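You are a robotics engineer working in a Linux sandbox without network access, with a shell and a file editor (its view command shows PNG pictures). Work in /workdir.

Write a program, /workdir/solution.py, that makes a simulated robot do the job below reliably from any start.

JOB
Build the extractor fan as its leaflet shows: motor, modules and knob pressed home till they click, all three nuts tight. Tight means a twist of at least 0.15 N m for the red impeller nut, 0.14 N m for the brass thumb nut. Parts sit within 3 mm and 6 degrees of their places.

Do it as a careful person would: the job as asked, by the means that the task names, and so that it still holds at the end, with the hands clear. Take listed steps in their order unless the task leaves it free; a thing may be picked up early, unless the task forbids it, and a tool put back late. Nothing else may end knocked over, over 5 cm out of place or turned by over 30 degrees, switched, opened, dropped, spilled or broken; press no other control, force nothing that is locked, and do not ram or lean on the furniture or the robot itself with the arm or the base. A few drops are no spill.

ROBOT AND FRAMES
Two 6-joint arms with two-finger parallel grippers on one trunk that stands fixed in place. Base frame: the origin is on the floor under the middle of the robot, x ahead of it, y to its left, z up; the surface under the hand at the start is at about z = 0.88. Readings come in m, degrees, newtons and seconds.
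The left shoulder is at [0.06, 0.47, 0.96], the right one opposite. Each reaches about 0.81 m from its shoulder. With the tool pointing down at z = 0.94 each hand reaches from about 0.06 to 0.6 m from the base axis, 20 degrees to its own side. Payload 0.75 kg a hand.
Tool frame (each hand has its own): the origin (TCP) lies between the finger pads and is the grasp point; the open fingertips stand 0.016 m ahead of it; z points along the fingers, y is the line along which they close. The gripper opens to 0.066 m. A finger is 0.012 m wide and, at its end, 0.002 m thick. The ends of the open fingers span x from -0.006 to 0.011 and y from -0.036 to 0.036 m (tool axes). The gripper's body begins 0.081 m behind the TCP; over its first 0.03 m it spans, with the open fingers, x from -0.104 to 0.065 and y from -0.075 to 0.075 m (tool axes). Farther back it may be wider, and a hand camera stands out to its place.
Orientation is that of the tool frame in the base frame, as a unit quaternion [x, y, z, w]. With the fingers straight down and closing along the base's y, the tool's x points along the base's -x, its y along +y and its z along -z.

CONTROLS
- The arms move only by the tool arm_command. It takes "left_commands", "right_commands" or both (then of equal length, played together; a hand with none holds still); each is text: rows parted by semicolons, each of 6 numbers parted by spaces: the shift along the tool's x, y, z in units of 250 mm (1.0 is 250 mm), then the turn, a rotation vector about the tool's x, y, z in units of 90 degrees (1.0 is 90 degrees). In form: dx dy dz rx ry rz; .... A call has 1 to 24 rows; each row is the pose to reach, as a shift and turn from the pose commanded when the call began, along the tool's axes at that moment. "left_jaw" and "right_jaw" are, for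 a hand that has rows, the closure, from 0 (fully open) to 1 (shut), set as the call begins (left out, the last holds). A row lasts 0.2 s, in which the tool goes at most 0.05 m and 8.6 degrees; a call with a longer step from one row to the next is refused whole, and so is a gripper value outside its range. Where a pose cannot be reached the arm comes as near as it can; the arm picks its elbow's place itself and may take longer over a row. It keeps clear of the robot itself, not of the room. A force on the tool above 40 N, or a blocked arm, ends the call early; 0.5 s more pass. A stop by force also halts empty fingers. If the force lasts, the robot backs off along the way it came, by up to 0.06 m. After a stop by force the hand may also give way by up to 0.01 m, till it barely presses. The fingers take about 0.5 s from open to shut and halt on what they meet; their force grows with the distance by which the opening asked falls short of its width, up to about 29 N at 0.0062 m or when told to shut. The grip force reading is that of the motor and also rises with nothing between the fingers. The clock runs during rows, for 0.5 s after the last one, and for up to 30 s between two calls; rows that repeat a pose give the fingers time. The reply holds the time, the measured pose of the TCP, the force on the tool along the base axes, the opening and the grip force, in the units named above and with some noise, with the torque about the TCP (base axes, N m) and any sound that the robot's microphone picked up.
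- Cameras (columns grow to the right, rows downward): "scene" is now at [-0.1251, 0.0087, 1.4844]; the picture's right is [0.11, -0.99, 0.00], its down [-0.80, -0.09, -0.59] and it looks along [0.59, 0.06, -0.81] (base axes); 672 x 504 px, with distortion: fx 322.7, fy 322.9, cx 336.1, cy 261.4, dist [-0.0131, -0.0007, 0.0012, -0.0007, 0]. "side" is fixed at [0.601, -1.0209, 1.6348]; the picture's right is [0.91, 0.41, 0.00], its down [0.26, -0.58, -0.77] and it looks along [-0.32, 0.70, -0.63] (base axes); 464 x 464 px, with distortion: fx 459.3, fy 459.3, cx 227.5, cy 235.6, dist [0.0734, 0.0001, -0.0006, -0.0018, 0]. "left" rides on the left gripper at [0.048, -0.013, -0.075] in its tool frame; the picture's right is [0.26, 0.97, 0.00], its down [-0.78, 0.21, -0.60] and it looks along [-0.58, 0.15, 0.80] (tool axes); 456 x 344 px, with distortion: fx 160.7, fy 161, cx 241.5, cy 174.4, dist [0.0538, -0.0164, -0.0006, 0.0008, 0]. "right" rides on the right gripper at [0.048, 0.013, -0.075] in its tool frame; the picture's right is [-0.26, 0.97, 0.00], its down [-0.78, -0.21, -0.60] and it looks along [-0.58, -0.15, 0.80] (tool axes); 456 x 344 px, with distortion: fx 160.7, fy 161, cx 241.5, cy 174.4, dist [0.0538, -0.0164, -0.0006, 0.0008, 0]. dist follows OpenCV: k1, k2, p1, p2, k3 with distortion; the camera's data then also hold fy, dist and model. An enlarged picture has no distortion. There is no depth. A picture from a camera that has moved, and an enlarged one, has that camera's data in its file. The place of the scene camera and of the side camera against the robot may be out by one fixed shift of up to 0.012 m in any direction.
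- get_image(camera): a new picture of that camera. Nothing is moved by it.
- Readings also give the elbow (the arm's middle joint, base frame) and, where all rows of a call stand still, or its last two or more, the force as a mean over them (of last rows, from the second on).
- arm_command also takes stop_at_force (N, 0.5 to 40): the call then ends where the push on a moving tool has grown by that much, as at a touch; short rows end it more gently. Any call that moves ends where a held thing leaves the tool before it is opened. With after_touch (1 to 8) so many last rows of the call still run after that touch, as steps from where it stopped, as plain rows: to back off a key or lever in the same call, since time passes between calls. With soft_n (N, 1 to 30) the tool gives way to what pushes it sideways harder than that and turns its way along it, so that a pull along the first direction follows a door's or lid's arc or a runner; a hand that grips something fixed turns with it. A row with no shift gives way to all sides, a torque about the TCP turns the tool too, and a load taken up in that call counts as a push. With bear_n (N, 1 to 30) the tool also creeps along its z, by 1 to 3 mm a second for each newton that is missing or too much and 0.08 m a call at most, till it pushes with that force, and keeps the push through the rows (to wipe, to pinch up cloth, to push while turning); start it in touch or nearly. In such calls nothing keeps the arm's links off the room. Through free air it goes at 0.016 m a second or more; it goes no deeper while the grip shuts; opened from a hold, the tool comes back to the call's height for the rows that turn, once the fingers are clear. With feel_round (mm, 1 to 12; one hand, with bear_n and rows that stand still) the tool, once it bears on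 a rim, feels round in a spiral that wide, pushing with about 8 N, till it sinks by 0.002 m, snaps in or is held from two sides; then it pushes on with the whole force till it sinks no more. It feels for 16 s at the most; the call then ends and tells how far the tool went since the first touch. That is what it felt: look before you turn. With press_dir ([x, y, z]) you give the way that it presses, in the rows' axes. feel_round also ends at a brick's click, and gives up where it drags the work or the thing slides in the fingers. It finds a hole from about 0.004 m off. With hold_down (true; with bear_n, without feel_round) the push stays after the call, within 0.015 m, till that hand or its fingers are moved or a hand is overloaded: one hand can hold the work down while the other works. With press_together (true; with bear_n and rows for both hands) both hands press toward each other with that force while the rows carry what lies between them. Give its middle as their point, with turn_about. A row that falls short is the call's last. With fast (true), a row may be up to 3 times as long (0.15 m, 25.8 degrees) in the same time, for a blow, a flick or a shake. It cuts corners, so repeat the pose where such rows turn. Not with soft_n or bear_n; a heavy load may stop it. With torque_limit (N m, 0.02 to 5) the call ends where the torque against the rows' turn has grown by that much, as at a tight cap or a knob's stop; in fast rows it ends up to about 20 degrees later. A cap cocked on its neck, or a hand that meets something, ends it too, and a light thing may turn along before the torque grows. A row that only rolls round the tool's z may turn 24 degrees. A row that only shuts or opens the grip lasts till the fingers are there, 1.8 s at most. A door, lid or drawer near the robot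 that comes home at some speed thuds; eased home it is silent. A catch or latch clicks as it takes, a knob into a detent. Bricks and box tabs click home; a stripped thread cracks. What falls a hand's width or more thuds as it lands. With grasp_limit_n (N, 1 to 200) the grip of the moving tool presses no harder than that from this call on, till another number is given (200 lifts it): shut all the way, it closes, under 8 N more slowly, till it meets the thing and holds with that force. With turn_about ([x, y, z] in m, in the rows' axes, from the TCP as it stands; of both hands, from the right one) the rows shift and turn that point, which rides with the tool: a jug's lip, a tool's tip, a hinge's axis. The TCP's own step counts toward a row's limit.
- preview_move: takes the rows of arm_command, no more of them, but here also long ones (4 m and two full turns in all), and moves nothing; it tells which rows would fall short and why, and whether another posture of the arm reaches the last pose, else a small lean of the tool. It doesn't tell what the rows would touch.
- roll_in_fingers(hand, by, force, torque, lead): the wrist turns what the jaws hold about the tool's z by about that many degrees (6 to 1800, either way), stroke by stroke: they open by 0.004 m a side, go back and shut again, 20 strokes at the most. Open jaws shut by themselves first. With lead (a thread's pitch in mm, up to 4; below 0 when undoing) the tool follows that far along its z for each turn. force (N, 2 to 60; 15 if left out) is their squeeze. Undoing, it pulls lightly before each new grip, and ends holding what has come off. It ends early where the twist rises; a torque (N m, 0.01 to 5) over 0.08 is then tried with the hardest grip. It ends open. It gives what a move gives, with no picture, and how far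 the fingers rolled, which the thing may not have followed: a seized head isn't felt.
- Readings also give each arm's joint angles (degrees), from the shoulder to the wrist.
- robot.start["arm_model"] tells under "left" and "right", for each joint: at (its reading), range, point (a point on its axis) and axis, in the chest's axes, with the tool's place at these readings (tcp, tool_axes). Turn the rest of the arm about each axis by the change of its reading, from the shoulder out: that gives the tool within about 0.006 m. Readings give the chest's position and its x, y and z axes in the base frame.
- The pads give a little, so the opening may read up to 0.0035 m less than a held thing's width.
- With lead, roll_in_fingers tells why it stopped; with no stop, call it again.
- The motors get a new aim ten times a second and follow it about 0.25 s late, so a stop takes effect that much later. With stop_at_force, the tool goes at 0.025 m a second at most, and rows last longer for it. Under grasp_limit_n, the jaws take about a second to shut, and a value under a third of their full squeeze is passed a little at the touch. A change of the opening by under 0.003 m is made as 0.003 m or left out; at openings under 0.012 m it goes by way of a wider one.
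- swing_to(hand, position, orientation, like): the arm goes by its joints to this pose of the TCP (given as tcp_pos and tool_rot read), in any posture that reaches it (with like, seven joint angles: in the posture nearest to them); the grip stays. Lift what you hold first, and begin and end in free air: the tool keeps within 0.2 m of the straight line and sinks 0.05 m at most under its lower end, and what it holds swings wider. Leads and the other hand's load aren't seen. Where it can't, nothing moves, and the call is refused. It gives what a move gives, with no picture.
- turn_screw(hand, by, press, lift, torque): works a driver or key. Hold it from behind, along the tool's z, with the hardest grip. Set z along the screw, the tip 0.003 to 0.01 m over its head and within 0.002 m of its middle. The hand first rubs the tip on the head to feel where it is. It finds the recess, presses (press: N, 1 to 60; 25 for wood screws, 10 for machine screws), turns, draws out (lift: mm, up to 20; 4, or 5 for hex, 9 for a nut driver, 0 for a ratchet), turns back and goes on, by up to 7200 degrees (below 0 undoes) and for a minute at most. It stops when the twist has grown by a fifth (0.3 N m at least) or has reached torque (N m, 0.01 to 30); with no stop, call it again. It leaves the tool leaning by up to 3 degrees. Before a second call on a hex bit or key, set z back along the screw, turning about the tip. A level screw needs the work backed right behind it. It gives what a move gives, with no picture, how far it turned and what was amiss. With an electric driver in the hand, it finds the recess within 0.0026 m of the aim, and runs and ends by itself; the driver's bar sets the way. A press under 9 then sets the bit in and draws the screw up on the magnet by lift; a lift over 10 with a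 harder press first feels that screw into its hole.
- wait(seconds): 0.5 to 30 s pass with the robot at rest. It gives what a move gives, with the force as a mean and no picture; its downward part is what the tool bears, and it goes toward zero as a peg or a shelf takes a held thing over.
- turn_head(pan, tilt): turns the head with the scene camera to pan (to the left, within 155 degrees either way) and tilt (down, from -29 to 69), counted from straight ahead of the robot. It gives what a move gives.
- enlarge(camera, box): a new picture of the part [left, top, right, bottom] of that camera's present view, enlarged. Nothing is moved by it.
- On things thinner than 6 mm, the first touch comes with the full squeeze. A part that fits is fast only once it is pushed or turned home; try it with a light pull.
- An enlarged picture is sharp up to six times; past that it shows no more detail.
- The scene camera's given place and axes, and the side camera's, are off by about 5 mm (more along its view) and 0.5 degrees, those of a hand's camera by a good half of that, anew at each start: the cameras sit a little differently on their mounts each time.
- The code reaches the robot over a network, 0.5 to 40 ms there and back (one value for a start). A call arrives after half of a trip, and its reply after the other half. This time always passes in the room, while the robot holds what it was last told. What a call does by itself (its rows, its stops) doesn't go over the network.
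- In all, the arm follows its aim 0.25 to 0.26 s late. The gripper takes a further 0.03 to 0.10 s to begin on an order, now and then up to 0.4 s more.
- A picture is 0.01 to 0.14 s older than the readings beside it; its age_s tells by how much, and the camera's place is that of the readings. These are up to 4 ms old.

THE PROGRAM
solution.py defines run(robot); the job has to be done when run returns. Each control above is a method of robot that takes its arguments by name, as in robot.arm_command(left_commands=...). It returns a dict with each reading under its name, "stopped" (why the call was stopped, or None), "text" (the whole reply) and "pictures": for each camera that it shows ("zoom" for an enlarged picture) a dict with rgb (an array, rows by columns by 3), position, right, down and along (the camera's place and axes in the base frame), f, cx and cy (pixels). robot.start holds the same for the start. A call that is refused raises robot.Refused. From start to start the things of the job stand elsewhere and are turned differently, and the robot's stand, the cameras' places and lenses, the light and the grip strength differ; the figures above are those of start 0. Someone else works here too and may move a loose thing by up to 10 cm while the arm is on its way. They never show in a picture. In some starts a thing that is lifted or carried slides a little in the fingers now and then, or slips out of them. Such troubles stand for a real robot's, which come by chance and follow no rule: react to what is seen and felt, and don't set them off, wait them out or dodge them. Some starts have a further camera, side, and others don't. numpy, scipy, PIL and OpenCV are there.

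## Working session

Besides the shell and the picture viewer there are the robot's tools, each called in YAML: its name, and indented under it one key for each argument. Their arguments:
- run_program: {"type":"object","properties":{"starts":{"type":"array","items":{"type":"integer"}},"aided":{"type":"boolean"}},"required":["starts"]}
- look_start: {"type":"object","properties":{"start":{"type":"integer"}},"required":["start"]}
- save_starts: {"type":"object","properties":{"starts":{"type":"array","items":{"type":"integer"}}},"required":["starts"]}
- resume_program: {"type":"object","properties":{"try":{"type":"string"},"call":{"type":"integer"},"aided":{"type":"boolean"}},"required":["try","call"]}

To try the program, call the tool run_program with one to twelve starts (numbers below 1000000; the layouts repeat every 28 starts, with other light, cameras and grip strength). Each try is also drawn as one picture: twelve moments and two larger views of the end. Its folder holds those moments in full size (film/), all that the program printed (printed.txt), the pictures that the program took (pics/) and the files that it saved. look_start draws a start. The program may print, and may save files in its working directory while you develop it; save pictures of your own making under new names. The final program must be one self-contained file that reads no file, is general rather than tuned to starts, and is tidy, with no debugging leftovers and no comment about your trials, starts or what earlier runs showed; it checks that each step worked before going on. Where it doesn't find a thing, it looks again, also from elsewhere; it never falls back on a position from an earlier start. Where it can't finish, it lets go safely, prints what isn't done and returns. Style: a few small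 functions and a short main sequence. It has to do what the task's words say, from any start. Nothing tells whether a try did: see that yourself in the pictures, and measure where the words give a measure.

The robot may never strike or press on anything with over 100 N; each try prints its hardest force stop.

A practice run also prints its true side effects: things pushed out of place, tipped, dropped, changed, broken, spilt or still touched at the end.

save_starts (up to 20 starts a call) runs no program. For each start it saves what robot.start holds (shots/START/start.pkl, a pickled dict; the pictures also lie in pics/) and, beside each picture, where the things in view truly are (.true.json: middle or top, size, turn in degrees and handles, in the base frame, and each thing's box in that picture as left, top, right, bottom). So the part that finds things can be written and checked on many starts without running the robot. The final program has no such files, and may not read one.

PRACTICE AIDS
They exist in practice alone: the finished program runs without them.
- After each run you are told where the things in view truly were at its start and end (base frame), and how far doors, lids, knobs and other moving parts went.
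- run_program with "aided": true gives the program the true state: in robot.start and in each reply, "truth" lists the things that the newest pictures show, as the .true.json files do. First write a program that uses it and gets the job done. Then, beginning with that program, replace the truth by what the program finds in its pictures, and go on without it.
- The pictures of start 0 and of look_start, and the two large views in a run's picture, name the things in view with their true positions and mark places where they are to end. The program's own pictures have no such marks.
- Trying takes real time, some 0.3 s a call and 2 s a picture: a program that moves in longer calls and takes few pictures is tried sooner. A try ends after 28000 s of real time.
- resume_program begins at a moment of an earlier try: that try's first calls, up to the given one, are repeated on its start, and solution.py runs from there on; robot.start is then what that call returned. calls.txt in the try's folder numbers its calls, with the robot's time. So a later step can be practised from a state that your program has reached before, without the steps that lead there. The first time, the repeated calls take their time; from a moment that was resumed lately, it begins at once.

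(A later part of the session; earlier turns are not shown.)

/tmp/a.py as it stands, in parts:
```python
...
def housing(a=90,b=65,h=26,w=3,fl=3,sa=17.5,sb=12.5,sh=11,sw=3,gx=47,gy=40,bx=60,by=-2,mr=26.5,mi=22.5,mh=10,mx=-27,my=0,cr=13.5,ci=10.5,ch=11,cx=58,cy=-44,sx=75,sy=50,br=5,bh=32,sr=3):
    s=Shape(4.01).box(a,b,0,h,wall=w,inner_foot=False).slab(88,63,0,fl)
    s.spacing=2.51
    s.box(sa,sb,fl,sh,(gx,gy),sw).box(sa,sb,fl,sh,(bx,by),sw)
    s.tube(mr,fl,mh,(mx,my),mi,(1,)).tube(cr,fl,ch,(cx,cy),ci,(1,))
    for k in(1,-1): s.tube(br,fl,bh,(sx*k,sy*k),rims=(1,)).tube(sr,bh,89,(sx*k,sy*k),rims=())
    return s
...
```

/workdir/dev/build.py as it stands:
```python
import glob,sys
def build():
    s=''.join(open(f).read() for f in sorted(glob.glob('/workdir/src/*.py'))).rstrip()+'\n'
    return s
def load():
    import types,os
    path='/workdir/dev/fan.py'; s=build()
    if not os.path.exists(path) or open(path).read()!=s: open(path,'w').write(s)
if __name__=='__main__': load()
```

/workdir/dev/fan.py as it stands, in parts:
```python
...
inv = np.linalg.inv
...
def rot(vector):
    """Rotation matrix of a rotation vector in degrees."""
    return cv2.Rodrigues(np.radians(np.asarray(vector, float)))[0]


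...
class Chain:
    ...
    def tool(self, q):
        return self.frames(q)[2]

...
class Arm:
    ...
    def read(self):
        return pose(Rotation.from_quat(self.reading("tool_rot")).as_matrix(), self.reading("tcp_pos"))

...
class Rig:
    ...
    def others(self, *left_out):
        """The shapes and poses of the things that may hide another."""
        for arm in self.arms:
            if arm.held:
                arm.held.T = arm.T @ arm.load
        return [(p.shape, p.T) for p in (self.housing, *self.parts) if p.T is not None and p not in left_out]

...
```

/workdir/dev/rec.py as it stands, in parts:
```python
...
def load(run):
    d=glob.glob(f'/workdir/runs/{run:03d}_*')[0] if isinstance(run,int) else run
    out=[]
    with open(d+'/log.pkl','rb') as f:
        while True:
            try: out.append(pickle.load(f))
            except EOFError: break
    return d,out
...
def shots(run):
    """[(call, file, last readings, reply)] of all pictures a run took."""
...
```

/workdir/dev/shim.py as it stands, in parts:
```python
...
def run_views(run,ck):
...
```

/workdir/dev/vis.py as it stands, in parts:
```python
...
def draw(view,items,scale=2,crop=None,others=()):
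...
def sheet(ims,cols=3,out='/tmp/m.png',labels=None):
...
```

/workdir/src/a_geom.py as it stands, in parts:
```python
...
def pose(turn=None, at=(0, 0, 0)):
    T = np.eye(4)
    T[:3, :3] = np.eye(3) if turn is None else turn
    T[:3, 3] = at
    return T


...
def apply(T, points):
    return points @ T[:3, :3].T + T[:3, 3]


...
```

```bash
cd /workdir && cat dev/shim.py dev/rec.py dev/vis.py dev/env.py dev/pics.py dev/calls.py dev/sub.py dev/mosaic.py; cat solution.py; echo ------; cat runs/023_start0/solution.py; echo -----; cat runs/022_start28/solution.py
```

```text
"""Development helpers: truth -> poses, logging, checkpoints."""
from fan import *
import fan, pickle, glob, os, sys, time
from rec import Rec
NAMES={'grey duct ring':'duct ring','fan motor':'motor','black impeller':'impeller','red impeller nut':'red nut','green humidity module':'humidity module','yellow capacitor':'capacitor','blue timer module':'timer module','fan cover':'cover','brass thumb nut':'brass nut','blue timer knob':'knob','fan housing':'housing'}
_log=None
def log(*a):
    global _log
    if _log is None: _log=open('log.txt','a')
    print(*a,file=_log,flush=True)
def from_truth(rig,tr=None):
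    tr=tr or rig.robot.start['truth']
    free=[rig.housing,*rig.parts]
    for t in tr:
        if t['name']=='fan parts board': rig.board=shift([*t['centre'][:2],BOARD])
        p=next((p for p in free if p.name==NAMES.get(t['name'])),None)
        if p:
            free.remove(p);R=rot(Z*t['yaw'])@rot(X*t['tilt']*(t['tilt']>60));p.T=pose(R,t['centre']-R@p.middle)
    rig.housing.T[2,3]=BOARD
def save(rig,tag=''):
    r=rig.robot;rig.robot=None
    pickle.dump(rig,open(f'ck_{r.n+getattr(rig,"base",0):04d}{tag}.pkl','wb'));rig.robot=r
def restore(robot,path):
    rig=pickle.load(open(path,'rb'));rig.robot=robot;rig.reply=robot.start;rig.base=int(os.path.basename(path)[3:7]);rig.__dict__.setdefault('clicks',0)
    h,ps=(closed_housing if rig.parts[7].mounted else open_housing)(),fan_parts()
    for old,new in zip([rig.housing,*rig.parts],[h,*ps]):
        old.__dict__.update({k:v for k,v in new.__dict__.items() if k not in('T','mounted','votes')});old.__dict__.setdefault('votes',0)
    return rig
def mm(v): return np.round(np.asarray(v)*1e3,1)
def off(A,B):
    "B relative to A: mm, deg"
    D=inv(A)@B;return '%s mm %s deg'%(mm(D[:3,3]),rotvec(D).round(1))
_vinit=View.__init__
def _init(s,picture,*a,**k): _vinit(s,picture,*a,**k);s.src=picture
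def _get(s): return {k:v for k,v in s.__dict__.items() if k not in('rgb','dx','dy','_fields')}
def _set(s,d): _vinit(s,d['src']);s.__dict__.update(d)
View.__init__,View.__getstate__,View.__setstate__=_init,_get,_set
class Replay:
    class Refused(Exception): pass
    def __init__(s,run):
        import rec
        s.d,s.log=rec.load(run);s.n=0;s.pics={n:f for n,f,*_ in rec.shots(run)}
        s.start=dict(s.log[0][3]);s.start['pictures']={c:rec.picture(f'{s.d}/pics/000_{c}.png') for c in s.start['pictures']} if os.path.exists(s.d+'/pics/000_scene.png') else {}
    def __getattr__(s,name):
        import rec
        def call(**kw):
            s.n+=1;n,nm,k,r,t=s.log[s.n];assert nm==name,(s.n,nm,name)
            r=dict(r)
            if r.get('pictures'): r['pictures']={c:rec.picture(s.pics[n]) for c in r['pictures']}
            return r
        return call
FITS=[]
def keep_fits(store=None):
    "records every register() call"
    plain=fan.register
    def register(views,shape,T,spread,pivot=None,others=(),**k):
        args=pickle.dumps((views,shape,T,spread,pivot,list(others),k));F=plain(views,shape,T,spread,pivot,others,**k)
        FITS.append((args,F.T,F.score))
        if store: pickle.dump((args,F.T,F.score),open(store%len(FITS),'wb'))
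        return F
    fan.register=register
def trace(pictures=False):
    "logs the main steps"
    def wrap_(name,after):
        f=getattr(fan,name)
        def g(*a,**k):
            rig=getattr(a[0],'rig',a[0]);pre='%s'
            try: r=f(*a,**k)
            except Trouble as e:
                if not getattr(e,'logged',0): log('#%d %.0f'%(num(rig),rig.reply['clock']),'TROUBLE',name,e,'%.2f'%a[0].fit.score if hasattr(a[0],'fit') else '')
                e.logged=1;raise
            t=after(r,*a,**k)
            if t is not None: log('#%d %.0f'%(num(rig),rig.reply['clock']),name,t)
            return r
        setattr(fan,name,g);globals()[name]=g
    wrap_('look_at',lambda r,arm,part:'%s %s %.2f n=%d at %s up %s'%(arm.side[0],part.name,arm.fit.score,arm.fit.count,mm(part.centre),part.T[:3,2].round(2)))
    def lih(r,arm):
        N=inv(arm.grip.nominal);return '%.2f n=%d gap %.1f %s'%(arm.fit.score,arm.fit.count,arm.gap*1e3,off(N,arm.held.aligned(arm.load,N)))
    wrap_('look_in_hand',lih)
    at=Grip.at
    def at2(s,T):
        g=at(s,T);g.nominal=getattr(s,'nominal',s.T);return g
    Grip.at=at2
    wrap_('height_above',lambda r,arm,tool:'%s'%mm((arm.T@arm.load-tool@arm.load)[:3,3]))
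    wrap_('dip_in',lambda r,arm,tool,k:'%s'%mm((r-tool)[:2,3]))
    wrap_('plan',lambda r,rig,part,*a:r and '%s: %s lean %d h %.0f q %s stop %s'%(part.name,r[0].side,r[1].lean,r[1].point[2]*1e3,r[0].chain.joints(r[2]).round(),r[3] is not None and mm(r[3][:3,3])))
    wrap_('plan_slide',lambda r,rig,part:r and '%s: %s lean %d %s'%(part.name,r[0].side,r[1].lean,off(rig.housing.T,r[2])))
    wrap_('plan_aside',lambda r,rig,part:r and '%s: %s'%(part.name,r[0].name))
    wrap_('slide',lambda r,arm,grip,goal:off(goal,arm.rig.housing.T))
    wrap_('take_hold',lambda r,arm,part,*a:'gap %.1f'%(arm.gap*1e3))
    wrap_('place_seen',lambda r,arm:'%.2f %s'%(arm.fit.score,off(r,arm.held.aligned(arm.T@arm.load,r))))
    wrap_('enter',lambda r,arm:'')
    wrap_('insert',lambda r,arm:'h %.1f clicks %d'%(arm.off*1e3,arm.rig.clicks))
    wrap_('press',lambda r,arm,f,*a:'%d %s at %s F %s clicks %d'%(f,a,mm(arm.T[:3,3]),arm.reading('wrist_force').round(),arm.rig.clicks))
    wrap_('regrip',lambda r,arm,nut,f:'h %.1f sc %.2f gap %.1f clicks %d %s'%(r*1e3,arm.fit.score,arm.gap*1e3,arm.rig.clicks,truth_of(arm.rig,nut.name+',housing')))
    wrap_('tighten',lambda r,arm,nut:'%s %s'%(r,np.array(arm.twists)))
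    for n in 'set_down travel look_at_housing screw start_thread press_on_top'.split(): wrap_(n,lambda r,*a,**k:None)
    old=Rig.sight_housing
    def sh(s,views,arm=None,**k):
        H=s.housing.T;T=old(s,views,arm,**k)
        log('   housing',arm and arm.side,T is not None and '%.2f n=%d %s'%(s.fit.score,s.fit.count,off(H,T)));return T
    Rig.sight_housing=sh
    st=Arm.settle
    def settle(s,T,*a,**k):
        n=s.rig.robot.n;m=mm((s.T-T)[:3,3]);st(s,T,*a,**k);log('   settle',mm((s.T-T)[:3,3]),'in',s.rig.robot.n-n)
    Arm.settle=settle
    call=Rig.call
    def rc(s,name,**k):
        r=call(s,name,**k);t=[l[:110] for l in r['text'].splitlines() if l.startswith(('heard','stopped')) or 'out of reach' in l]
        if t: log('#%d'%num(s),'  >',t)
        return r
    Rig.call=rc
def num(rig): return rig.robot.n+getattr(rig,'base',0)
def orient(rig,part):
    "lying or tilted parts: pose from a scene zoom near the true place"
    c=part.centre;v=rig.view(c+np.array([[1,1,1],[-1,-1,-1],[1,-1,0],[-1,1,0]])*part.radius*1.3)
    hyp=[rot(Z*a)@rot(X*t) for a in range(0,360,20) for t in((90,) if part.lying else(0,35))]
    F=max((register([v],part.shape,pose(R,c-R@part.middle),leeway(8,np.array([4,4,1.5])),others=rig.others(part),keep=1) for R in hyp),key=lambda f:f.score)
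    part.T=F.T;check_ends(v,part,rig.others(part));log('orient',part.name,'%.2f'%F.score,part.T[:3,2].round(2),'votes %.2f'%part.votes)
def begin(robot):
    robot=Rec(robot);rig=Rig(robot);from_truth(rig);trace()
    for a in rig.arms: park(a)
    tr=robot.get_image(camera='scene')['truth']
    tr=tr+[t for t in robot.start['truth'] if 'centre' in t and not any(norm(np.subtract(t['centre'],u['centre']))<.004 for u in tr if 'centre' in u)]
    from_truth(rig,tr)
    rig.doubt_housing(2,10);rig.sight_housing([rig.view(rig.housing.corners)])
    for a in rig.arms: calibrate(a);park(a)
    for t in tr:
        for p in rig.parts:
            if p.T is not None and t['name'] in NAMES and norm(p.centre-t['centre'])<1e-3 and t['tilt']>15:
                p.lying=t['tilt']>60;orient(rig,p)
    save(rig);return rig
def note(rig,tag=''):
    r=rig.reply;log('  >',tag,'#%d'%(rig.robot.n+getattr(rig,'base',0)),[l for l in r['text'].splitlines() if not l.startswith(('left_','right_','chest','head','clock','left joints','right joints','stops so far'))])
def truth_of(rig,name):
    r=rig.reply;return ' '.join('%s%s y%d t%d'%(n[:5],mm(t['centre']).astype(int),t['yaw'],t['tilt']) for n in name.split(',') for t in r.get('truth',[]) if NAMES.get(t['name'])==n)
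def run_views(run,ck):
    "{call: placed View} for the hand pictures of a run, with the calibration of a checkpoint"
    import rec
    rig=pickle.load(open(glob.glob(f'/workdir/runs/{ck}')[0],'rb'));out={}
    for n,f,last,r,kw in rec.shots(glob.glob(f'/workdir/runs/{run}*')[0]):
        if kw['camera'] in('left','right'):
            def make(f=f,last=last,kw=kw):
                arm=rig.arms[kw['camera']=='right'];v=View(rec.picture(f),screens=[(finger_shape(last[arm.side+'_finger_gap']),np.eye(4))])
                v.q=arm.chain.joints(v.given@inv(arm.given_mount));return arm.placed(v)
            out[n]=make
    return rig,out
"""Development recorder: logs each call and reply (no pixels) to log.pkl."""
import pickle, time, sys, os, json, glob
import numpy as np
class Rec:
    def __init__(s, robot):
        s._r=robot; s.start=robot.start; s.Refused=robot.Refused; s.n=0; s._f=open('log.pkl','wb'); s._t0=time.time()
        s._dump('start',{},robot.start)
    def _dump(s,name,kw,r):
        q={k:v for k,v in r.items() if k!='pictures'}
        q['pictures']={c:{k:v for k,v in p.items() if k!='rgb'} for c,p in r.get('pictures',{}).items()}
        pickle.dump((s.n,name,kw,q,time.time()-s._t0),s._f); s._f.flush()
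    def __getattr__(s,name):
        def call(**kw):
            s.n+=1
            try: r=getattr(s._r,name)(**kw)
            except s.Refused as e:
                s._dump(name,kw,{'refused':str(e)}); raise
            s._dump(name,kw,r); return r
        return call
def load(run):
    d=glob.glob(f'/workdir/runs/{run:03d}_*')[0] if isinstance(run,int) else run
    out=[]
    with open(d+'/log.pkl','rb') as f:
        while True:
            try: out.append(pickle.load(f))
            except EOFError: break
    return d,out
def picture(path):
    from PIL import Image
    p=json.load(open(path[:-4]+'.json'))
    p={k:(np.array(v) if isinstance(v,list) else v) for k,v in p.items()}
    p['rgb']=np.array(Image.open(path).convert('RGB'))
    return p
def shots(run):
    """[(call, file, last readings, reply)] of all pictures a run took."""
    d,log=load(run)
    files=sorted((f for f in glob.glob(d+'/pics/*.png') if int(os.path.basename(f).split('_')[0])>0),key=lambda f:int(os.path.basename(f).split('_')[0]))
    calls=[];last=None
    for n,name,kw,r,t in log:
        if 'clock' in r: last=r
        if n>0 and r.get('pictures'): calls.append((n,last,r,kw))
    files=files[len(files)-len(calls):]
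    return [(n,f,last,r,kw) for (n,last,r,kw),f in zip(calls,files)]
import cv2, numpy as np
def draw(view,items,scale=2,crop=None,others=()):
    im=cv2.resize(np.clip(view.rgb*1.25,0,255).astype(np.uint8),None,fx=scale,fy=scale,interpolation=cv2.INTER_CUBIC)
    for k,(shape,T) in enumerate(items):
        p,a=view.outline(shape,T,[i for j,i in enumerate(items) if j!=k]+list(others))
        if not len(p): continue
        uv,n=view.trace(p,a,T)
        for u in uv:
            cv2.circle(im,tuple(((u+.5)*scale*16-8).astype(int)),12,[(255,0,0),(0,255,0),(0,255,255),(255,0,255),(255,255,0)][k%5],-1,cv2.LINE_AA,4)
    if crop is not None:
        x0,y0,x1,y1=[max(int(c*scale),0) for c in crop]; im=im[y0:y1,x0:x1]
    return im
def sheet(ims,cols=3,out='/tmp/m.png',labels=None):
    h=max(i.shape[0] for i in ims);w=max(i.shape[1] for i in ims);cols=min(cols,len(ims))
    W=np.zeros((h*((len(ims)+cols-1)//cols),w*cols,3),np.uint8)
    for k,i in enumerate(ims):
        i=np.ascontiguousarray(i)
        if labels: cv2.putText(i,str(labels[k]),(3,14),0,.45,(255,255,0),1,cv2.LINE_AA)
        W[h*(k//cols):h*(k//cols)+i.shape[0],w*(k%cols):w*(k%cols)+i.shape[1]]=i
    cv2.imwrite(out,W[...,::-1])
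import sys; sys.path.insert(0,'/workdir/dev')
import build; build.load()
from fan import *
import fan
from rec import *; from vis import *
import time
np.set_printoptions(suppress=True,precision=2,linewidth=160)
"pics.py RUN_START call.. : sheet of the pictures taken at these calls"
import sys;exec(open('/workdir/dev/env.py').read())
import rec
ims=[];lab=[]
for a in sys.argv[1:]:
    if '_' in a or len(a)==3 and a[0]=='0': d=glob.glob(f'/workdir/runs/{a}*')[0];sh={n:f for n,f,*_ in rec.shots(d)};continue
    im=cv2.imread(sh[int(a)])[...,::-1];k=400/im.shape[1];ims.append(cv2.resize(np.clip(im*1.3,0,255).astype(np.uint8),None,fx=k,fy=k,interpolation=cv2.INTER_AREA));lab.append(a)
sheet(ims,3,labels=lab)
import sys;exec(open('/workdir/dev/env.py').read())
run=sys.argv[1];d,log=load(glob.glob(f'/workdir/runs/{run}*')[0]);a,b=int(sys.argv[2]),int(sys.argv[3])
for n,name,kw,r,t in log:
    if a<=n<=b and 'clock' in r:
        side=kw.get('hand') or ('left' if 'left_commands' in kw else 'right')
        rows=kw.get(side+'_commands','').split(';')
        q=np.array(r[side+'_joint angles'])[[0,1,3,4,5,6]]
        extra=[l for l in r['text'].splitlines() if not l.startswith(('left_','right_','chest','head','clock','left joints','right joints','stops so far'))]
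        print(n,'%.1f'%r['clock'],name[:4],side[0],len(rows),{k:v for k,v in kw.items() if 'commands' not in k and k not in('press_dir','hand')} or '',np.round(np.array(r[side+'_tcp_pos'])*1e3,1),q.round(1),'F',np.round(r[side+'_wrist_force']),'M',np.array(r[side+'_moment']),'g%.1f'%(r[side+'_finger_gap']*1e3),str(extra or '')[:300])
def sub(f,a,b,n=1):
    f=f if f[0]=='/' else '/workdir/'+f
    s=open(f).read();assert a in s,(f,a[:60]);open(f,'w').write(s.replace(a,b,n))
def between(f,a,b,new):
    f='/workdir/'+f;s=open(f).read();i=s.index(a);j=s.index(b,i+1) if b else len(s);open(f,'w').write(s[:i]+new+s[j:])
"Offline scene camera made of the 6x tiles of run 022."
exec(open('/workdir/dev/top.py').read().split("if __name__")[0])
import rec
class Mosaic:
    class Refused(Exception): pass
    def __init__(s,start,run='022'):
        d=f'/workdir/runs/{run}_start{start}';_,log=rec.load(d);sh=rec.shots(d);s.n=0
        s.start=pickle.load(open(f'/workdir/shots/{start%28}/start.pkl','rb'))
        s.full=rec.picture(sh[0][1]);s.start['pictures']['scene']=s.full
        s.truth=[]
        for e in log[::-1]:
            for t in e[3].get('truth',[]):
                if 'centre' in t and not any(t['name']==u['name'] and norm(np.subtract(t['centre'],u['centre']))<.003 for u in s.truth): s.truth.append(t)
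        s.start['truth']=s.truth
        s.tiles=[rec.picture(f) for n,f,*_ in sh[1:-1]];s.mid=rec.picture(sh[-1][1])
    def get_image(s,camera): s.n+=1;return {'pictures':{'scene':s.full}}
    def enlarge(s,camera,box):
        s.n+=1;H,W=s.tiles[0]['rgb'].shape[:2];k=W/(box[2]-box[0]);F=s.full
        p=dict(s.tiles[0]);p.update(f=F['f']*k,cx=(F['cx']-box[0])*k,cy=(F['cy']-box[1])*k);p.pop('fy',0)
        out=np.zeros((H,W,3),np.float32)
        for t in [F,*s.tiles]:
            a=t['f']/p['f'];src=t['rgb'].astype(np.float32)
            if a>1.2: src=cv2.GaussianBlur(src,(0,0),.45*np.sqrt(a*a-1))
            M=np.array([[a,0,t['cx']-a*p['cx']],[0,a,t['cy']-a*p['cy']]])
            w=cv2.warpAffine(src,M,(W,H),flags=cv2.INTER_LINEAR|cv2.WARP_INVERSE_MAP,borderMode=cv2.BORDER_REPLICATE)
            m=cv2.warpAffine(np.ones(src.shape[:2],np.float32),M,(W,H),flags=cv2.INTER_NEAREST|cv2.WARP_INVERSE_MAP)>.5
            out[m]=w[m]
        if k<5: out+=np.random.default_rng(s.n).normal(0,2,out.shape)
        p['rgb']=out.clip(0,255).astype(np.uint8);return {'pictures':{'zoom':p}}
STARTS=(28,29,30,31,32,36,37,39)
exec(open('/workdir/dev/env.py').read())
import shim
from shim import *
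def run(robot):
    robot=Rec(robot);rig=restore(robot,glob.glob('/workdir/runs/023_start5/ck_*_humi.pkl')[0]);trace()
    for p in rig.parts:
        if p.mounted: continue
        try: fan.mount(rig,p)
        except Trouble as e:
            print('#%d'%num(rig),e);save(rig,'_fail');return
        save(rig,'_'+p.name[:4]);log('DONE',p.name,truth_of(rig,p.name+',housing'))
    print('done',rig.reply['clock'])
------
exec(open('/workdir/dev/env.py').read())
import shim
from shim import *
def run(robot):
    rig=begin(robot)
    for p in rig.parts:
        if p.T is None: print('missing',p.name);return
        try: fan.mount(rig,p)
        except Trouble as e:
            print('#%d'%num(rig),e);save(rig,'_fail');return
        save(rig,'_'+p.name[:4]);log('DONE',p.name,truth_of(rig,p.name+',housing'))
    print('done',rig.reply['clock'])
-----
exec(open('/workdir/dev/env.py').read())
import shim
from shim import *
def run(robot):
    robot=Rec(robot);rig=Rig(robot);from_truth(rig)
    for a in rig.arms: park(a)
    robot.get_image(camera='scene')
    P=apply(rig.board,np.array([[x,y,z] for x in(-.15,.2) for y in(-.44,.47) for z in(-.01,.07)]))
    uv=rig.lenses['scene'].project(P);lo=np.maximum(uv.min(0),0).astype(int);hi=np.minimum(uv.max(0),[672,504]).astype(int)
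    for u in np.linspace(lo[0],hi[0]-112,int(np.ceil((hi[0]-lo[0]-112)/106))+1).astype(int):
        for v in np.linspace(lo[1],hi[1]-84,int(np.ceil((hi[1]-lo[1]-84)/79))+1).astype(int):
            robot.enlarge(camera='scene',box=[int(u),int(v),int(u)+112,int(v)+84])
    robot.enlarge(camera='scene',box=[int(lo[0])+100,int(lo[1]),int(lo[0])+324,int(lo[1])+168])
```

```bash
cd /workdir && grep -v "settle\|  housing" runs/028_start5/log.txt | cut -c1-150 | head -70; ls runs/028_start5; ls runs/028_start5/pics | wc -l; df -h . | tail -1
```

```text
#318 456 plan capacitor: right lean 34 h 33 q [ 90.  28.  97. -64.  65. 117.] stop False
#321 475 look_at r capacitor 0.71 n=179 at [239.7  -4.2 898. ] up [-0.99 -0.15  0.  ]
#323 477 look_at r capacitor 0.69 n=177 at [240.2  -4.  897.9] up [-0.99 -0.15 -0.  ]
#325 481 take_hold gap 18.1
#328 483 look_in_hand 0.50 n=96 gap 18.1 [ 1.8 -2.8 -0.7] mm [-4.3 -0.6 -0. ] deg
#330 488 look_in_hand 0.52 n=96 gap 18.1 [ 1.7 -2.7 -0.8] mm [-4.3 -0.4 -0. ] deg
#331 488 place_seen 0.52 [-3.1 -3.1 28.3] mm [-0.4  0.3 -0. ] deg
#333 490 look_in_hand 0.53 n=96 gap 18.1 [ 1.7 -2.7 -0.7] mm [-4.3 -0.4  0. ] deg
#334 490 place_seen 0.53 [-0.5 -0.  19.5] mm [0.  0.3 0. ] deg
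#336 493 height_above [-0.  -0.4  6.5]
#338 494 look_in_hand 0.56 n=95 gap 18.1 [ 1.7 -0.7 -0.6] mm [-1.4 -0.3 -0. ] deg
#339 494 place_seen 0.56 [ 0.5  1.  17. ] mm [2.4 1.6 0. ] deg
#341 497 look_in_hand 0.54 n=95 gap 18.1 [ 1.7 -0.7 -0.6] mm [-1.3 -0.3 -0. ] deg
#342 497 place_seen 0.54 [ 1.6  0.3 19.4] mm [ 0.2 -0.1  0. ] deg
#349 511 dip_in [1.  2.1]
#350 515 height_above [0.3 0.7 7.3]
#352 516 look_in_hand 0.54 n=96 gap 18.1 [ 1.9 -0.7 -0.5] mm [-1.2 -0.6 -0. ] deg
#353 516 place_seen 0.54 [-1.8  0.2 18.4] mm [ 0.6 -0.2 -0. ] deg
#355 518 look_in_hand 0.52 n=95 gap 18.1 [ 1.9 -0.7 -0.6] mm [-1.2 -0.7 -0. ] deg
#356 518 place_seen 0.52 [-0.7 -0.  19.9] mm [ 0.3 -0.  -0. ] deg
#358 522 height_above [0.3 0.5 6.7]
#360 524 look_in_hand 0.54 n=95 gap 18.1 [ 2.  -0.6 -0.6] mm [-1.2 -0.8 -0. ] deg
#361 524 place_seen 0.54 [ 0.7 -1.  18.1] mm [-0.3 -0.1 -0. ] deg
#363 525 look_in_hand 0.53 n=95 gap 18.1 [ 1.9 -0.6 -0.6] mm [-1.1 -0.7 -0. ] deg
#364 525 place_seen 0.53 [ 1.2  0.6 17.2] mm [-0.1 -0.2 -0. ] deg
#369 537 dip_in [-0.9 -1.9]
#370 541 height_above [0.3 0.4 6.7]
#372 542 look_in_hand 0.52 n=95 gap 18.1 [ 2.2 -0.6 -0.6] mm [-1.1 -1.2 -0. ] deg
#373 542 place_seen 0.52 [ 2.7 -1.  19.1] mm [-0.1  0.   0. ] deg
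#375 544 look_in_hand 0.57 n=121 gap 18.1 [ 2.1 -0.1 -0.7] mm [-0.4 -1.   0. ] deg
#376 544 place_seen 0.57 [ 0.2  0.7 19.5] mm [0.5 0.6 0. ] deg
#378 548 height_above [0.3 1.1 6.4]
#380 549 look_in_hand 0.54 n=95 gap 18.1 [ 2.1 -0.1 -0.6] mm [-0.4 -1.  -0. ] deg
#381 549 place_seen 0.54 [-0.5 -1.6 17.2] mm [-0.5  0.1  0. ] deg
#383 551 look_in_hand 0.55 n=95 gap 18.1 [ 2.1 -0.1 -0.5] mm [-0.4 -1.  -0. ] deg
#384 551 place_seen 0.55 [ 0.5 -1.  17.7] mm [-0.2  0.1 -0. ] deg
#389 562 dip_in [2.1 3.3]
#390 566 height_above [-0.1  1.3  6.7]
#392 567 look_in_hand 0.60 n=121 gap 18.1 [ 2.2 -0.1 -0.5] mm [-0.3 -1.2 -0. ] deg
#393 567 place_seen 0.60 [-1.1  1.4 17.3] mm [ 0.5 -0.1  0. ] deg
#395 569 look_in_hand 0.61 n=121 gap 18.1 [ 2.2 -0.1 -0.6] mm [-0.3 -1.3 -0. ] deg
#396 569 place_seen 0.61 [-0.9 -0.5 19. ] mm [ 0.1 -0.1  0. ] deg
#398 573 height_above [-0.8  0.6  6.8]
#400 574 look_in_hand 0.59 n=121 gap 18.1 [ 2.2 -0.1 -0.7] mm [-0.3 -1.3 -0. ] deg
#401 574 place_seen 0.59 [ 0.2 -2.  17.2] mm [-0.9  0.1 -0. ] deg
#403 576 look_in_hand 0.56 n=121 gap 18.1 [ 2.2 -0.  -0.7] mm [-0.2 -1.2 -0. ] deg
#404 576 place_seen 0.56 [ 0.7  0.1 18.3] mm [-0.1  0.1 -0. ] deg
#409 587 dip_in [-0.3  1.6]
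#410 591 height_above [0.3 0.6 6.5]
#412 592 look_in_hand 0.57 n=122 gap 18.1 [ 2.9 -0.  -0.5] mm [-0.2 -2.4 -0. ] deg
#413 592 place_seen 0.57 [-0.1  0.1 17.7] mm [ 0.6 -1.1  0. ] deg
#415 594 look_in_hand 0.57 n=122 gap 18.1 [ 3.  -0.  -0.5] mm [-0.2 -2.5 -0. ] deg
#416 594 place_seen 0.57 [-0.  -0.5 19.6] mm [ 0.5 -0.3  0. ] deg
#418 598 height_above [-0.   0.8  6.5]
#420 600 look_in_hand 0.58 n=122 gap 18.1 [ 3.  -0.  -0.6] mm [-0.2 -2.5  0. ] deg
#421 600 place_seen 0.58 [ 0.1 -1.5 16.4] mm [-0.7  0.3  0. ] deg
#423 601 look_in_hand 0.56 n=122 gap 18.1 [ 2.9  0.  -0.6] mm [-0.1 -2.5 -0. ] deg
#424 601 place_seen 0.56 [ 0.8 -0.9 18.3] mm [-0.3  0.3 -0. ] deg
#429 614 dip_in [2.  0.8]
#430 617 height_above [-0.3 -0.2  6. ]
#431 618 height_above [-0.2 -0.1  6. ]
#433 620 look_in_hand 0.58 n=122 gap 18.1 [ 2.9 -0.  -0.5] mm [-0.2 -2.4  0. ] deg
#434 620 place_seen 0.58 [-0.2 -0.2 18. ] mm [-0.3  0.2  0. ] deg
#436 622 look_in_hand 0.59 n=122 gap 18.1 [ 2.9 -0.  -0.5] mm [-0.2 -2.4 -0. ] deg
#437 622 place_seen 0.59 [-0.3 -0.1 18.1] mm [-0.1  0.2 -0. ] deg
#441 628 height_above [0.3 0.9 6.8]
#443 630 look_in_hand 0.60 n=122 gap 18.1 [ 2.9 -0.  -0.5] mm [-0.2 -2.4 -0. ] deg
#444 630 place_seen 0.60 [-0.5 -0.5 15.8] mm [-0.3  0.1  0. ] deg
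#446 631 look_in_hand 0.59 n=122 gap 18.1 [ 2.9  0.  -0.5] mm [-0.1 -2.4 -0. ] deg
#447 631 place_seen 0.59 [-0.5 -0.6 16.4] mm [-0.3  0.   0. ] deg
calls.txt
ck_0454_fail.pkl
film
film.png
log.pkl
log.txt
pics
printed.txt
solution.py
102
/dev/vda        252G  1.9G   80G   3% /
```

```bash
cd /workdir && python dev/pics.py 028_start5 10 12 13 16 38 39 2>&1 | tail -3; python - <<'E'
exec(open('/workdir/dev/env.py').read())
import rec
print([(n,kw['camera']) for n,f,last,r,kw in rec.shots('/workdir/runs/028_start5')][:24])
E
```

```text
    im=cv2.imread(sh[int(a)])[...,::-1];k=400/im.shape[1];ims.append(cv2.resize(np.clip(im*1.3,0,255).astype(np.uint8),None,fx=k,fy=k,interpolation=cv2.INTER_AREA));lab.append(a)
                  ~~^^^^^^^^
KeyError: 39
[(3, 'right'), (5, 'right'), (10, 'right'), (12, 'right'), (13, 'right'), (15, 'right'), (16, 'right'), (20, 'right'), (21, 'right'), (23, 'right'), (24, 'right'), (34, 'right'), (35, 'right'), (37, 'right'), (38, 'right'), (42, 'right'), (43, 'right'), (45, 'right'), (46, 'right'), (54, 'right'), (55, 'right'), (57, 'right'), (58, 'right'), (62, 'right')]
```

```bash
cd /workdir && python dev/pics.py 028_start5 5 10 15 16 37 38 2>&1 | tail -3
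```

```text
(no output)
```

View /tmp/m.png

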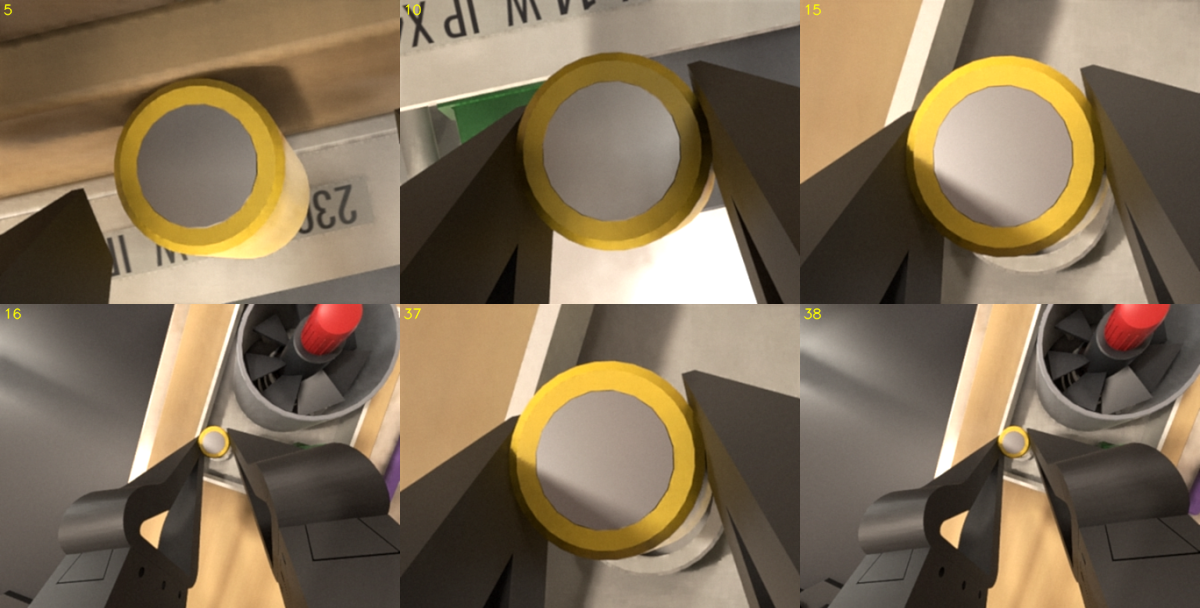

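```bash
cd /workdir && python - <<'E'
exec(open('/workdir/dev/env.py').read())
import rec
d,L=rec.load('/workdir/runs/028_start5')
for n,name,kw,r,t in L:
    tr={t['name']:t for t in r.get('truth',[])}
    if 'yellow capacitor' in tr and 'fan housing' in tr and n<70:
        c,h=tr['yellow capacitor'],tr['fan housing']
        H=pose(rot(Z*h['yaw']),h['centre'])
        print(n,name[:5],c['centre'],c['tilt'],c['yaw'],h['centre'],h['yaw'],(apply(inv(H),np.array(c['centre']))*1e3).round(1))
E
python dev/calls.py 028_start5 24 33
```

```text
0 start [0.243, -0.006, 0.899] 90 99.0 [0.339, 0.016, 0.934] -91.0 [ 23.7 -95.6 -35. ]
1 arm_c [0.243, -0.006, 0.899] 90 99.0 [0.339, 0.016, 0.934] -91.0 [ 23.7 -95.6 -35. ]
2 arm_c [0.243, -0.006, 0.899] 90 99.0 [0.339, 0.016, 0.934] -91.0 [ 23.7 -95.6 -35. ]
3 enlar [0.243, -0.006, 0.899] 90 99.0 [0.339, 0.016, 0.934] -91.0 [ 23.7 -95.6 -35. ]
4 arm_c [0.243, -0.006, 0.899] 90 99.0 [0.339, 0.016, 0.934] -91.0 [ 23.7 -95.6 -35. ]
5 enlar [0.243, -0.006, 0.899] 90 99.0 [0.339, 0.016, 0.934] -91.0 [ 23.7 -95.6 -35. ]
6 arm_c [0.243, -0.006, 0.899] 90 99.0 [0.339, 0.016, 0.934] -91.0 [ 23.7 -95.6 -35. ]
7 arm_c [0.243, -0.005, 0.899] 90 97.0 [0.339, 0.016, 0.934] -91.0 [ 22.7 -95.6 -35. ]
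8 arm_c [0.243, -0.006, 0.914] 90 97.0 [0.339, 0.016, 0.934] -91.0 [ 23.7 -95.6 -20. ]
9 arm_c [0.244, -0.007, 0.933] 90 98.0 [0.339, 0.016, 0.934] -91.0 [ 24.7 -94.6  -1. ]
10 enlar [0.244, -0.007, 0.933] 90 98.0 [0.339, 0.016, 0.934] -91.0 [ 24.7 -94.6  -1. ]
11 arm_c [0.292, -0.037, 0.942] 3 -44.0 [0.339, 0.016, 0.934] -91.0 [ 53.8 -46.1   8. ]
12 enlar [0.292, -0.037, 0.942] 3 -44.0 [0.339, 0.016, 0.934] -91.0 [ 53.8 -46.1   8. ]
13 enlar [0.292, -0.037, 0.942] 3 -44.0 [0.339, 0.016, 0.934] -91.0 [ 53.8 -46.1   8. ]
14 arm_c [0.295, -0.04, 0.934] 3 -44.0 [0.339, 0.016, 0.934] -91.0 [ 56.8 -43.    0. ]
15 enlar [0.295, -0.04, 0.934] 3 -44.0 [0.339, 0.016, 0.934] -91.0 [ 56.8 -43.    0. ]
16 enlar [0.295, -0.04, 0.934] 3 -45.0 [0.339, 0.016, 0.934] -91.0 [ 56.8 -43.    0. ]
17 arm_c [0.295, -0.039, 0.927] 3 -44.0 [0.339, 0.016, 0.934] -91.0 [ 55.8 -43.   -7. ]
18 arm_c [0.295, -0.04, 0.921] 3 -45.0 [0.339, 0.016, 0.934] -91.0 [ 56.8 -43.  -13. ]
19 arm_c [0.294, -0.042, 0.931] 3 -44.0 [0.339, 0.016, 0.934] -91.0 [ 58.8 -44.   -3. ]
20 enlar [0.294, -0.042, 0.931] 3 -44.0 [0.339, 0.016, 0.934] -91.0 [ 58.8 -44.   -3. ]
21 enlar [0.294, -0.042, 0.931] 3 -44.0 [0.339, 0.016, 0.934] -91.0 [ 58.8 -44.   -3. ]
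22 arm_c [0.295, -0.042, 0.933] 0 -44.0 [0.339, 0.016, 0.934] -91.0 [ 58.8 -43.   -1. ]
23 enlar [0.295, -0.042, 0.933] 0 -44.0 [0.339, 0.016, 0.934] -91.0 [ 58.8 -43.   -1. ]
24 enlar [0.295, -0.042, 0.933] 0 -44.0 [0.339, 0.016, 0.934] -91.0 [ 58.8 -43.   -1. ]
25 arm_c [0.295, -0.041, 0.925] 0 -45.0 [0.339, 0.016, 0.934] -91.0 [ 57.8 -43.   -9. ]
26 arm_c [0.294, -0.041, 0.931] 0 -44.0 [0.339, 0.016, 0.934] -91.0 [ 57.8 -44.   -3. ]
27 arm_c [0.294, -0.04, 0.926] 1 -44.0 [0.339, 0.016, 0.934] -91.0 [ 56.8 -44.   -8. ]
28 arm_c [0.296, -0.04, 0.925] 8 -45.0 [0.339, 0.016, 0.934] -91.0 [ 56.7 -42.   -9. ]
29 arm_c [0.295, -0.039, 0.921] 8 -45.0 [0.339, 0.016, 0.934] -91.0 [ 55.8 -43.  -13. ]
30 arm_c [0.293, -0.038, 0.921] 8 -45.0 [0.339, 0.017, 0.934] -91.0 [ 55.8 -45.  -13. ]
31 arm_c [0.293, -0.038, 0.921] 8 -45.0 [0.339, 0.017, 0.934] -91.0 [ 55.8 -45.  -13. ]
32 arm_c [0.295, -0.037, 0.921] 1 -44.0 [0.339, 0.017, 0.934] -91.0 [ 54.8 -43.1 -13. ]
33 arm_c [0.295, -0.038, 0.932] 1 -44.0 [0.339, 0.017, 0.934] -91.0 [ 55.8 -43.   -2. ]
34 enlar [0.295, -0.038, 0.932] 1 -44.0 [0.339, 0.017, 0.934] -91.0 [ 55.8 -43.   -2. ]
35 enlar [0.295, -0.038, 0.932] 1 -44.0 [0.339, 0.017, 0.934] -91.0 [ 55.8 -43.   -2. ]
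36 arm_c [0.295, -0.039, 0.934] 1 -44.0 [0.339, 0.017, 0.934] -91.0 [ 56.8 -43.    0. ]
37 enlar [0.295, -0.039, 0.934] 1 -44.0 [0.339, 0.017, 0.934] -91.0 [ 56.8 -43.    0. ]
38 enlar [0.295, -0.039, 0.934] 1 -44.0 [0.339, 0.017, 0.934] -91.0 [ 56.8 -43.    0. ]
39 arm_c [0.295, -0.038, 0.926] 1 -44.0 [0.339, 0.017, 0.934] -91.0 [ 55.8 -43.   -8. ]
40 arm_c [0.296, -0.039, 0.921] 1 -45.0 [0.339, 0.017, 0.934] -91.0 [ 56.7 -42.  -13. ]
41 arm_c [0.295, -0.04, 0.932] 1 -44.0 [0.339, 0.017, 0.934] -91.0 [ 57.8 -43.   -2. ]
42 enlar [0.295, -0.04, 0.932] 1 -44.0 [0.339, 0.017, 0.934] -91.0 [ 57.8 -43.   -2. ]
43 enlar [0.295, -0.04, 0.932] 1 -44.0 [0.339, 0.017, 0.934] -91.0 [ 57.8 -43.   -2. ]
44 arm_c [0.296, -0.041, 0.931] 0 -45.0 [0.339, 0.017, 0.934] -91.0 [ 58.7 -42.   -3. ]
45 enlar [0.296, -0.041, 0.931] 0 -45.0 [0.339, 0.017, 0.934] -91.0 [ 58.7 -42.   -3. ]
46 enlar [0.296, -0.041, 0.931] 0 -45.0 [0.339, 0.017, 0.934] -91.0 [ 58.7 -42.   -3. ]
47 arm_c [0.296, -0.04, 0.928] 1 -45.0 [0.339, 0.017, 0.934] -91.0 [ 57.7 -42.   -6. ]
48 arm_c [0.295, -0.038, 0.927] 9 -44.0 [0.339, 0.017, 0.934] -91.0 [ 55.8 -43.   -7. ]
49 arm_c [0.295, -0.038, 0.921] 9 -44.0 [0.339, 0.017, 0.934] -91.0 [ 55.8 -43.  -13. ]
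50 arm_c [0.293, -0.044, 0.922] 7 -44.0 [0.339, 0.018, 0.934] -91.0 [ 62.8 -44.9 -12. ]
51 arm_c [0.294, -0.044, 0.922] 8 -44.0 [0.339, 0.018, 0.934] -91.0 [ 62.8 -43.9 -12. ]
52 arm_c [0.295, -0.041, 0.921] 1 -44.0 [0.339, 0.018, 0.934] -91.0 [ 59.8 -43.  -13. ]
53 arm_c [0.294, -0.041, 0.933] 1 -44.0 [0.339, 0.018, 0.934] -91.0 [ 59.8 -44.   -1. ]
54 enlar [0.294, -0.041, 0.933] 1 -44.0 [0.339, 0.018, 0.934] -91.0 [ 59.8 -44.   -1. ]
55 enlar [0.294, -0.041, 0.933] 1 -44.0 [0.339, 0.018, 0.934] -91.0 [ 59.8 -44.   -1. ]
56 arm_c [0.296, -0.039, 0.934] 1 -44.0 [0.339, 0.018, 0.934] -91.0 [ 57.7 -42.    0. ]
57 enlar [0.296, -0.039, 0.934] 1 -44.0 [0.339, 0.018, 0.934] -91.0 [ 57.7 -42.    0. ]
58 enlar [0.296, -0.039, 0.934] 1 -44.0 [0.339, 0.018, 0.934] -91.0 [ 57.7 -42.    0. ]
59 arm_c [0.296, -0.039, 0.926] 0 -44.0 [0.339, 0.018, 0.934] -91.0 [ 57.7 -42.   -8. ]
60 arm_c [0.296, -0.038, 0.921] 1 -44.0 [0.339, 0.018, 0.934] -91.0 [ 56.7 -42.  -13. ]
61 arm_c [0.294, -0.038, 0.931] 1 -44.0 [0.339, 0.018, 0.934] -91.0 [ 56.8 -44.   -3. ]
62 enlar [0.294, -0.038, 0.931] 1 -44.0 [0.339, 0.018, 0.934] -91.0 [ 56.8 -44.   -3. ]
63 enlar [0.294, -0.038, 0.931] 1 -44.0 [0.339, 0.018, 0.934] -91.0 [ 56.8 -44.   -3. ]
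64 arm_c [0.294, -0.039, 0.932] 1 -44.0 [0.339, 0.018, 0.934] -91.0 [ 57.8 -44.   -2. ]
65 enlar [0.294, -0.039, 0.931] 1 -44.0 [0.339, 0.018, 0.934] -91.0 [ 57.8 -44.   -3. ]
66 enlar [0.294, -0.039, 0.931] 1 -44.0 [0.339, 0.018, 0.934] -91.0 [ 57.8 -44.   -3. ]
67 arm_c [0.296, -0.039, 0.927] 0 -44.0 [0.339, 0.018, 0.934] -91.0 [ 57.7 -42.   -7. ]
68 arm_c [0.295, -0.039, 0.925] 8 -44.0 [0.339, 0.018, 0.934] -91.0 [ 57.8 -43.   -9. ]
69 arm_c [0.295, -0.039, 0.921] 8 -44.0 [0.339, 0.018, 0.934] -91.0 [ 57.8 -43.  -13. ]
25 498.7 arm_ r 3  [297.5 -45.6 943.3] [48.8 19.1 93.3 36.3 58.6 94.8] F [2. 1. 5.] M [-0.24  0.15  0.18] g18.1 
26 499.6 arm_ r 2  [296.9 -45.4 949.1] [48.8 18.9 92.4 36.  59.9 95.2] F [ 0. -0. -8.] M [ 0.21 -0.11 -0.17] g18.1 
27 501.4 arm_ r 6  [296.3 -44.3 944.2] [48.9 19.2 93.  36.6 58.9 94.1] F [1. 1. 5.] M [-0.22  0.12  0.19] g18.1 
28 503.9 arm_ r 10  [295.5 -43.4 944.1] [51.9 16.5 95.6 29.5 52.5 97.3] F [12. 13. -2.] M [-0.11  0.33  0.13] g18.1 
29 507.3 arm_ r 14  [295.  -42.6 940.2] [52.  16.8 96.  29.8 51.7 97.1] F [2. 2. 6.] M [-0.27  0.16  0.19] g18.1 
30 509.2 arm_ r 7  [292.4 -41.7 940.7] [52.2 16.8 96.  30.3 52.  97.5] F [ 3. -0. -0.] M [ 0.12 -0.46 -0.1 ] g18.1 
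31 511.1 arm_ r 7  [292.7 -41.2 940.4] [52.2 16.8 96.2 30.5 51.6 97.6] F [ 4. -0. 14.] M [-0.54  0.32  0.24] g18.1 
32 514.9 arm_ r 16  [297.8 -41.7 939. ] [49.1 19.8 93.1 36.5 57.8 94.1] F [ -9. -10.   2.] M [ 0.05 -0.27 -0.09] g18.1 
33 516.2 arm_ r 4  [297.6 -41.4 950.3] [49.1 19.1 91.9 35.8 59.5 95.5] F [ 1.  1. -8.] M [ 0.21 -0.15 -0.16] g18.1 
```

```bash
cd /workdir && grep DONE runs/023_start5/log.txt runs/023_start0/log.txt | cut -c1-170; grep -A3 "^#33[0-4]" runs/028_start5/log.txt | cut -c1-140|head -20; python - <<'E'
exec(open('/workdir/dev/env.py').read())
from shim import *
rig,V=run_views('028_start5','028_start5/ck_0454_fail.pkl')
ks=sorted(V)[-2:];print(ks)
arm=rig.arms[1]
ims=[]
for k in ks:
    v=V[k]();print(v.size,v.f)
    it=[(rig.housing.shape,rig.housing.T),(arm.held.shape,v.tool@arm.load)]
    im=draw(v,it,scale=1.5 if k==ks[0] else 3,others=rig.others(rig.housing,arm.held))
    if k==ks[1]: im=im[:800,400:1200]
    ims.append(im)
sheet(ims,2)
E
```

```text
runs/023_start5/log.txt:DONE duct ring duct [332  46 917] y-30 t0 housi[332  20 934] y-90 t0
runs/023_start5/log.txt:DONE motor motor[335  44 924] y168 t0 housi[335  17 934] y-90 t0
runs/023_start5/log.txt:DONE impeller impel[335  46 931] y0 t0 housi[336  19 934] y-90 t0
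runs/023_start5/log.txt:DONE red nut red n[336  45 953] y-116 t0 housi[336  18 934] y-91 t0
runs/023_start5/log.txt:DONE humidity module humid[377 -32 915] y-91 t0 housi[339  16 934] y-91 t0
runs/023_start0/log.txt:DONE duct ring duct [333  47 917] y-30 t0 housi[332  20 934] y-90 t0
runs/023_start0/log.txt:DONE motor motor[334  51 924] y-107 t0 housi[334  24 934] y-91 t0
runs/023_start0/log.txt:DONE impeller impel[336  52 931] y0 t0 housi[336  26 934] y-91 t0
runs/023_start0/log.txt:DONE red nut red n[331 -25 953] y0 t0 housi[331 -51 934] y-92 t0
#330 488 look_in_hand 0.52 n=96 gap 18.1 [ 1.7 -2.7 -0.8] mm [-4.3 -0.4 -0. ] deg
   housing right 0.68 n=278 [2.3 2.3 0.6] mm [ 0.1  0.  -0.1] deg
#331 488 place_seen 0.52 [-3.1 -3.1 28.3] mm [-0.4  0.3 -0. ] deg
   settle [-0.   0.5  0.5] in 1
#333 490 look_in_hand 0.53 n=96 gap 18.1 [ 1.7 -2.7 -0.7] mm [-4.3 -0.4  0. ] deg
   housing right 0.74 n=248 [-0.   0.2  0.5] mm [ 0.  0. -0.] deg
#334 490 place_seen 0.53 [-0.5 -0.  19.5] mm [0.  0.3 0. ] deg
   settle [-0.2  0.4  1.1] in 1
#336 493 height_above [-0.  -0.4  6.5]
#338 494 look_in_hand 0.56 n=95 gap 18.1 [ 1.7 -0.7 -0.6] mm [-1.4 -0.3 -0. ] deg
[128, 129]
[456 347] [1007.4 1007.4]
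[456 347] [163.2 163.2]
```

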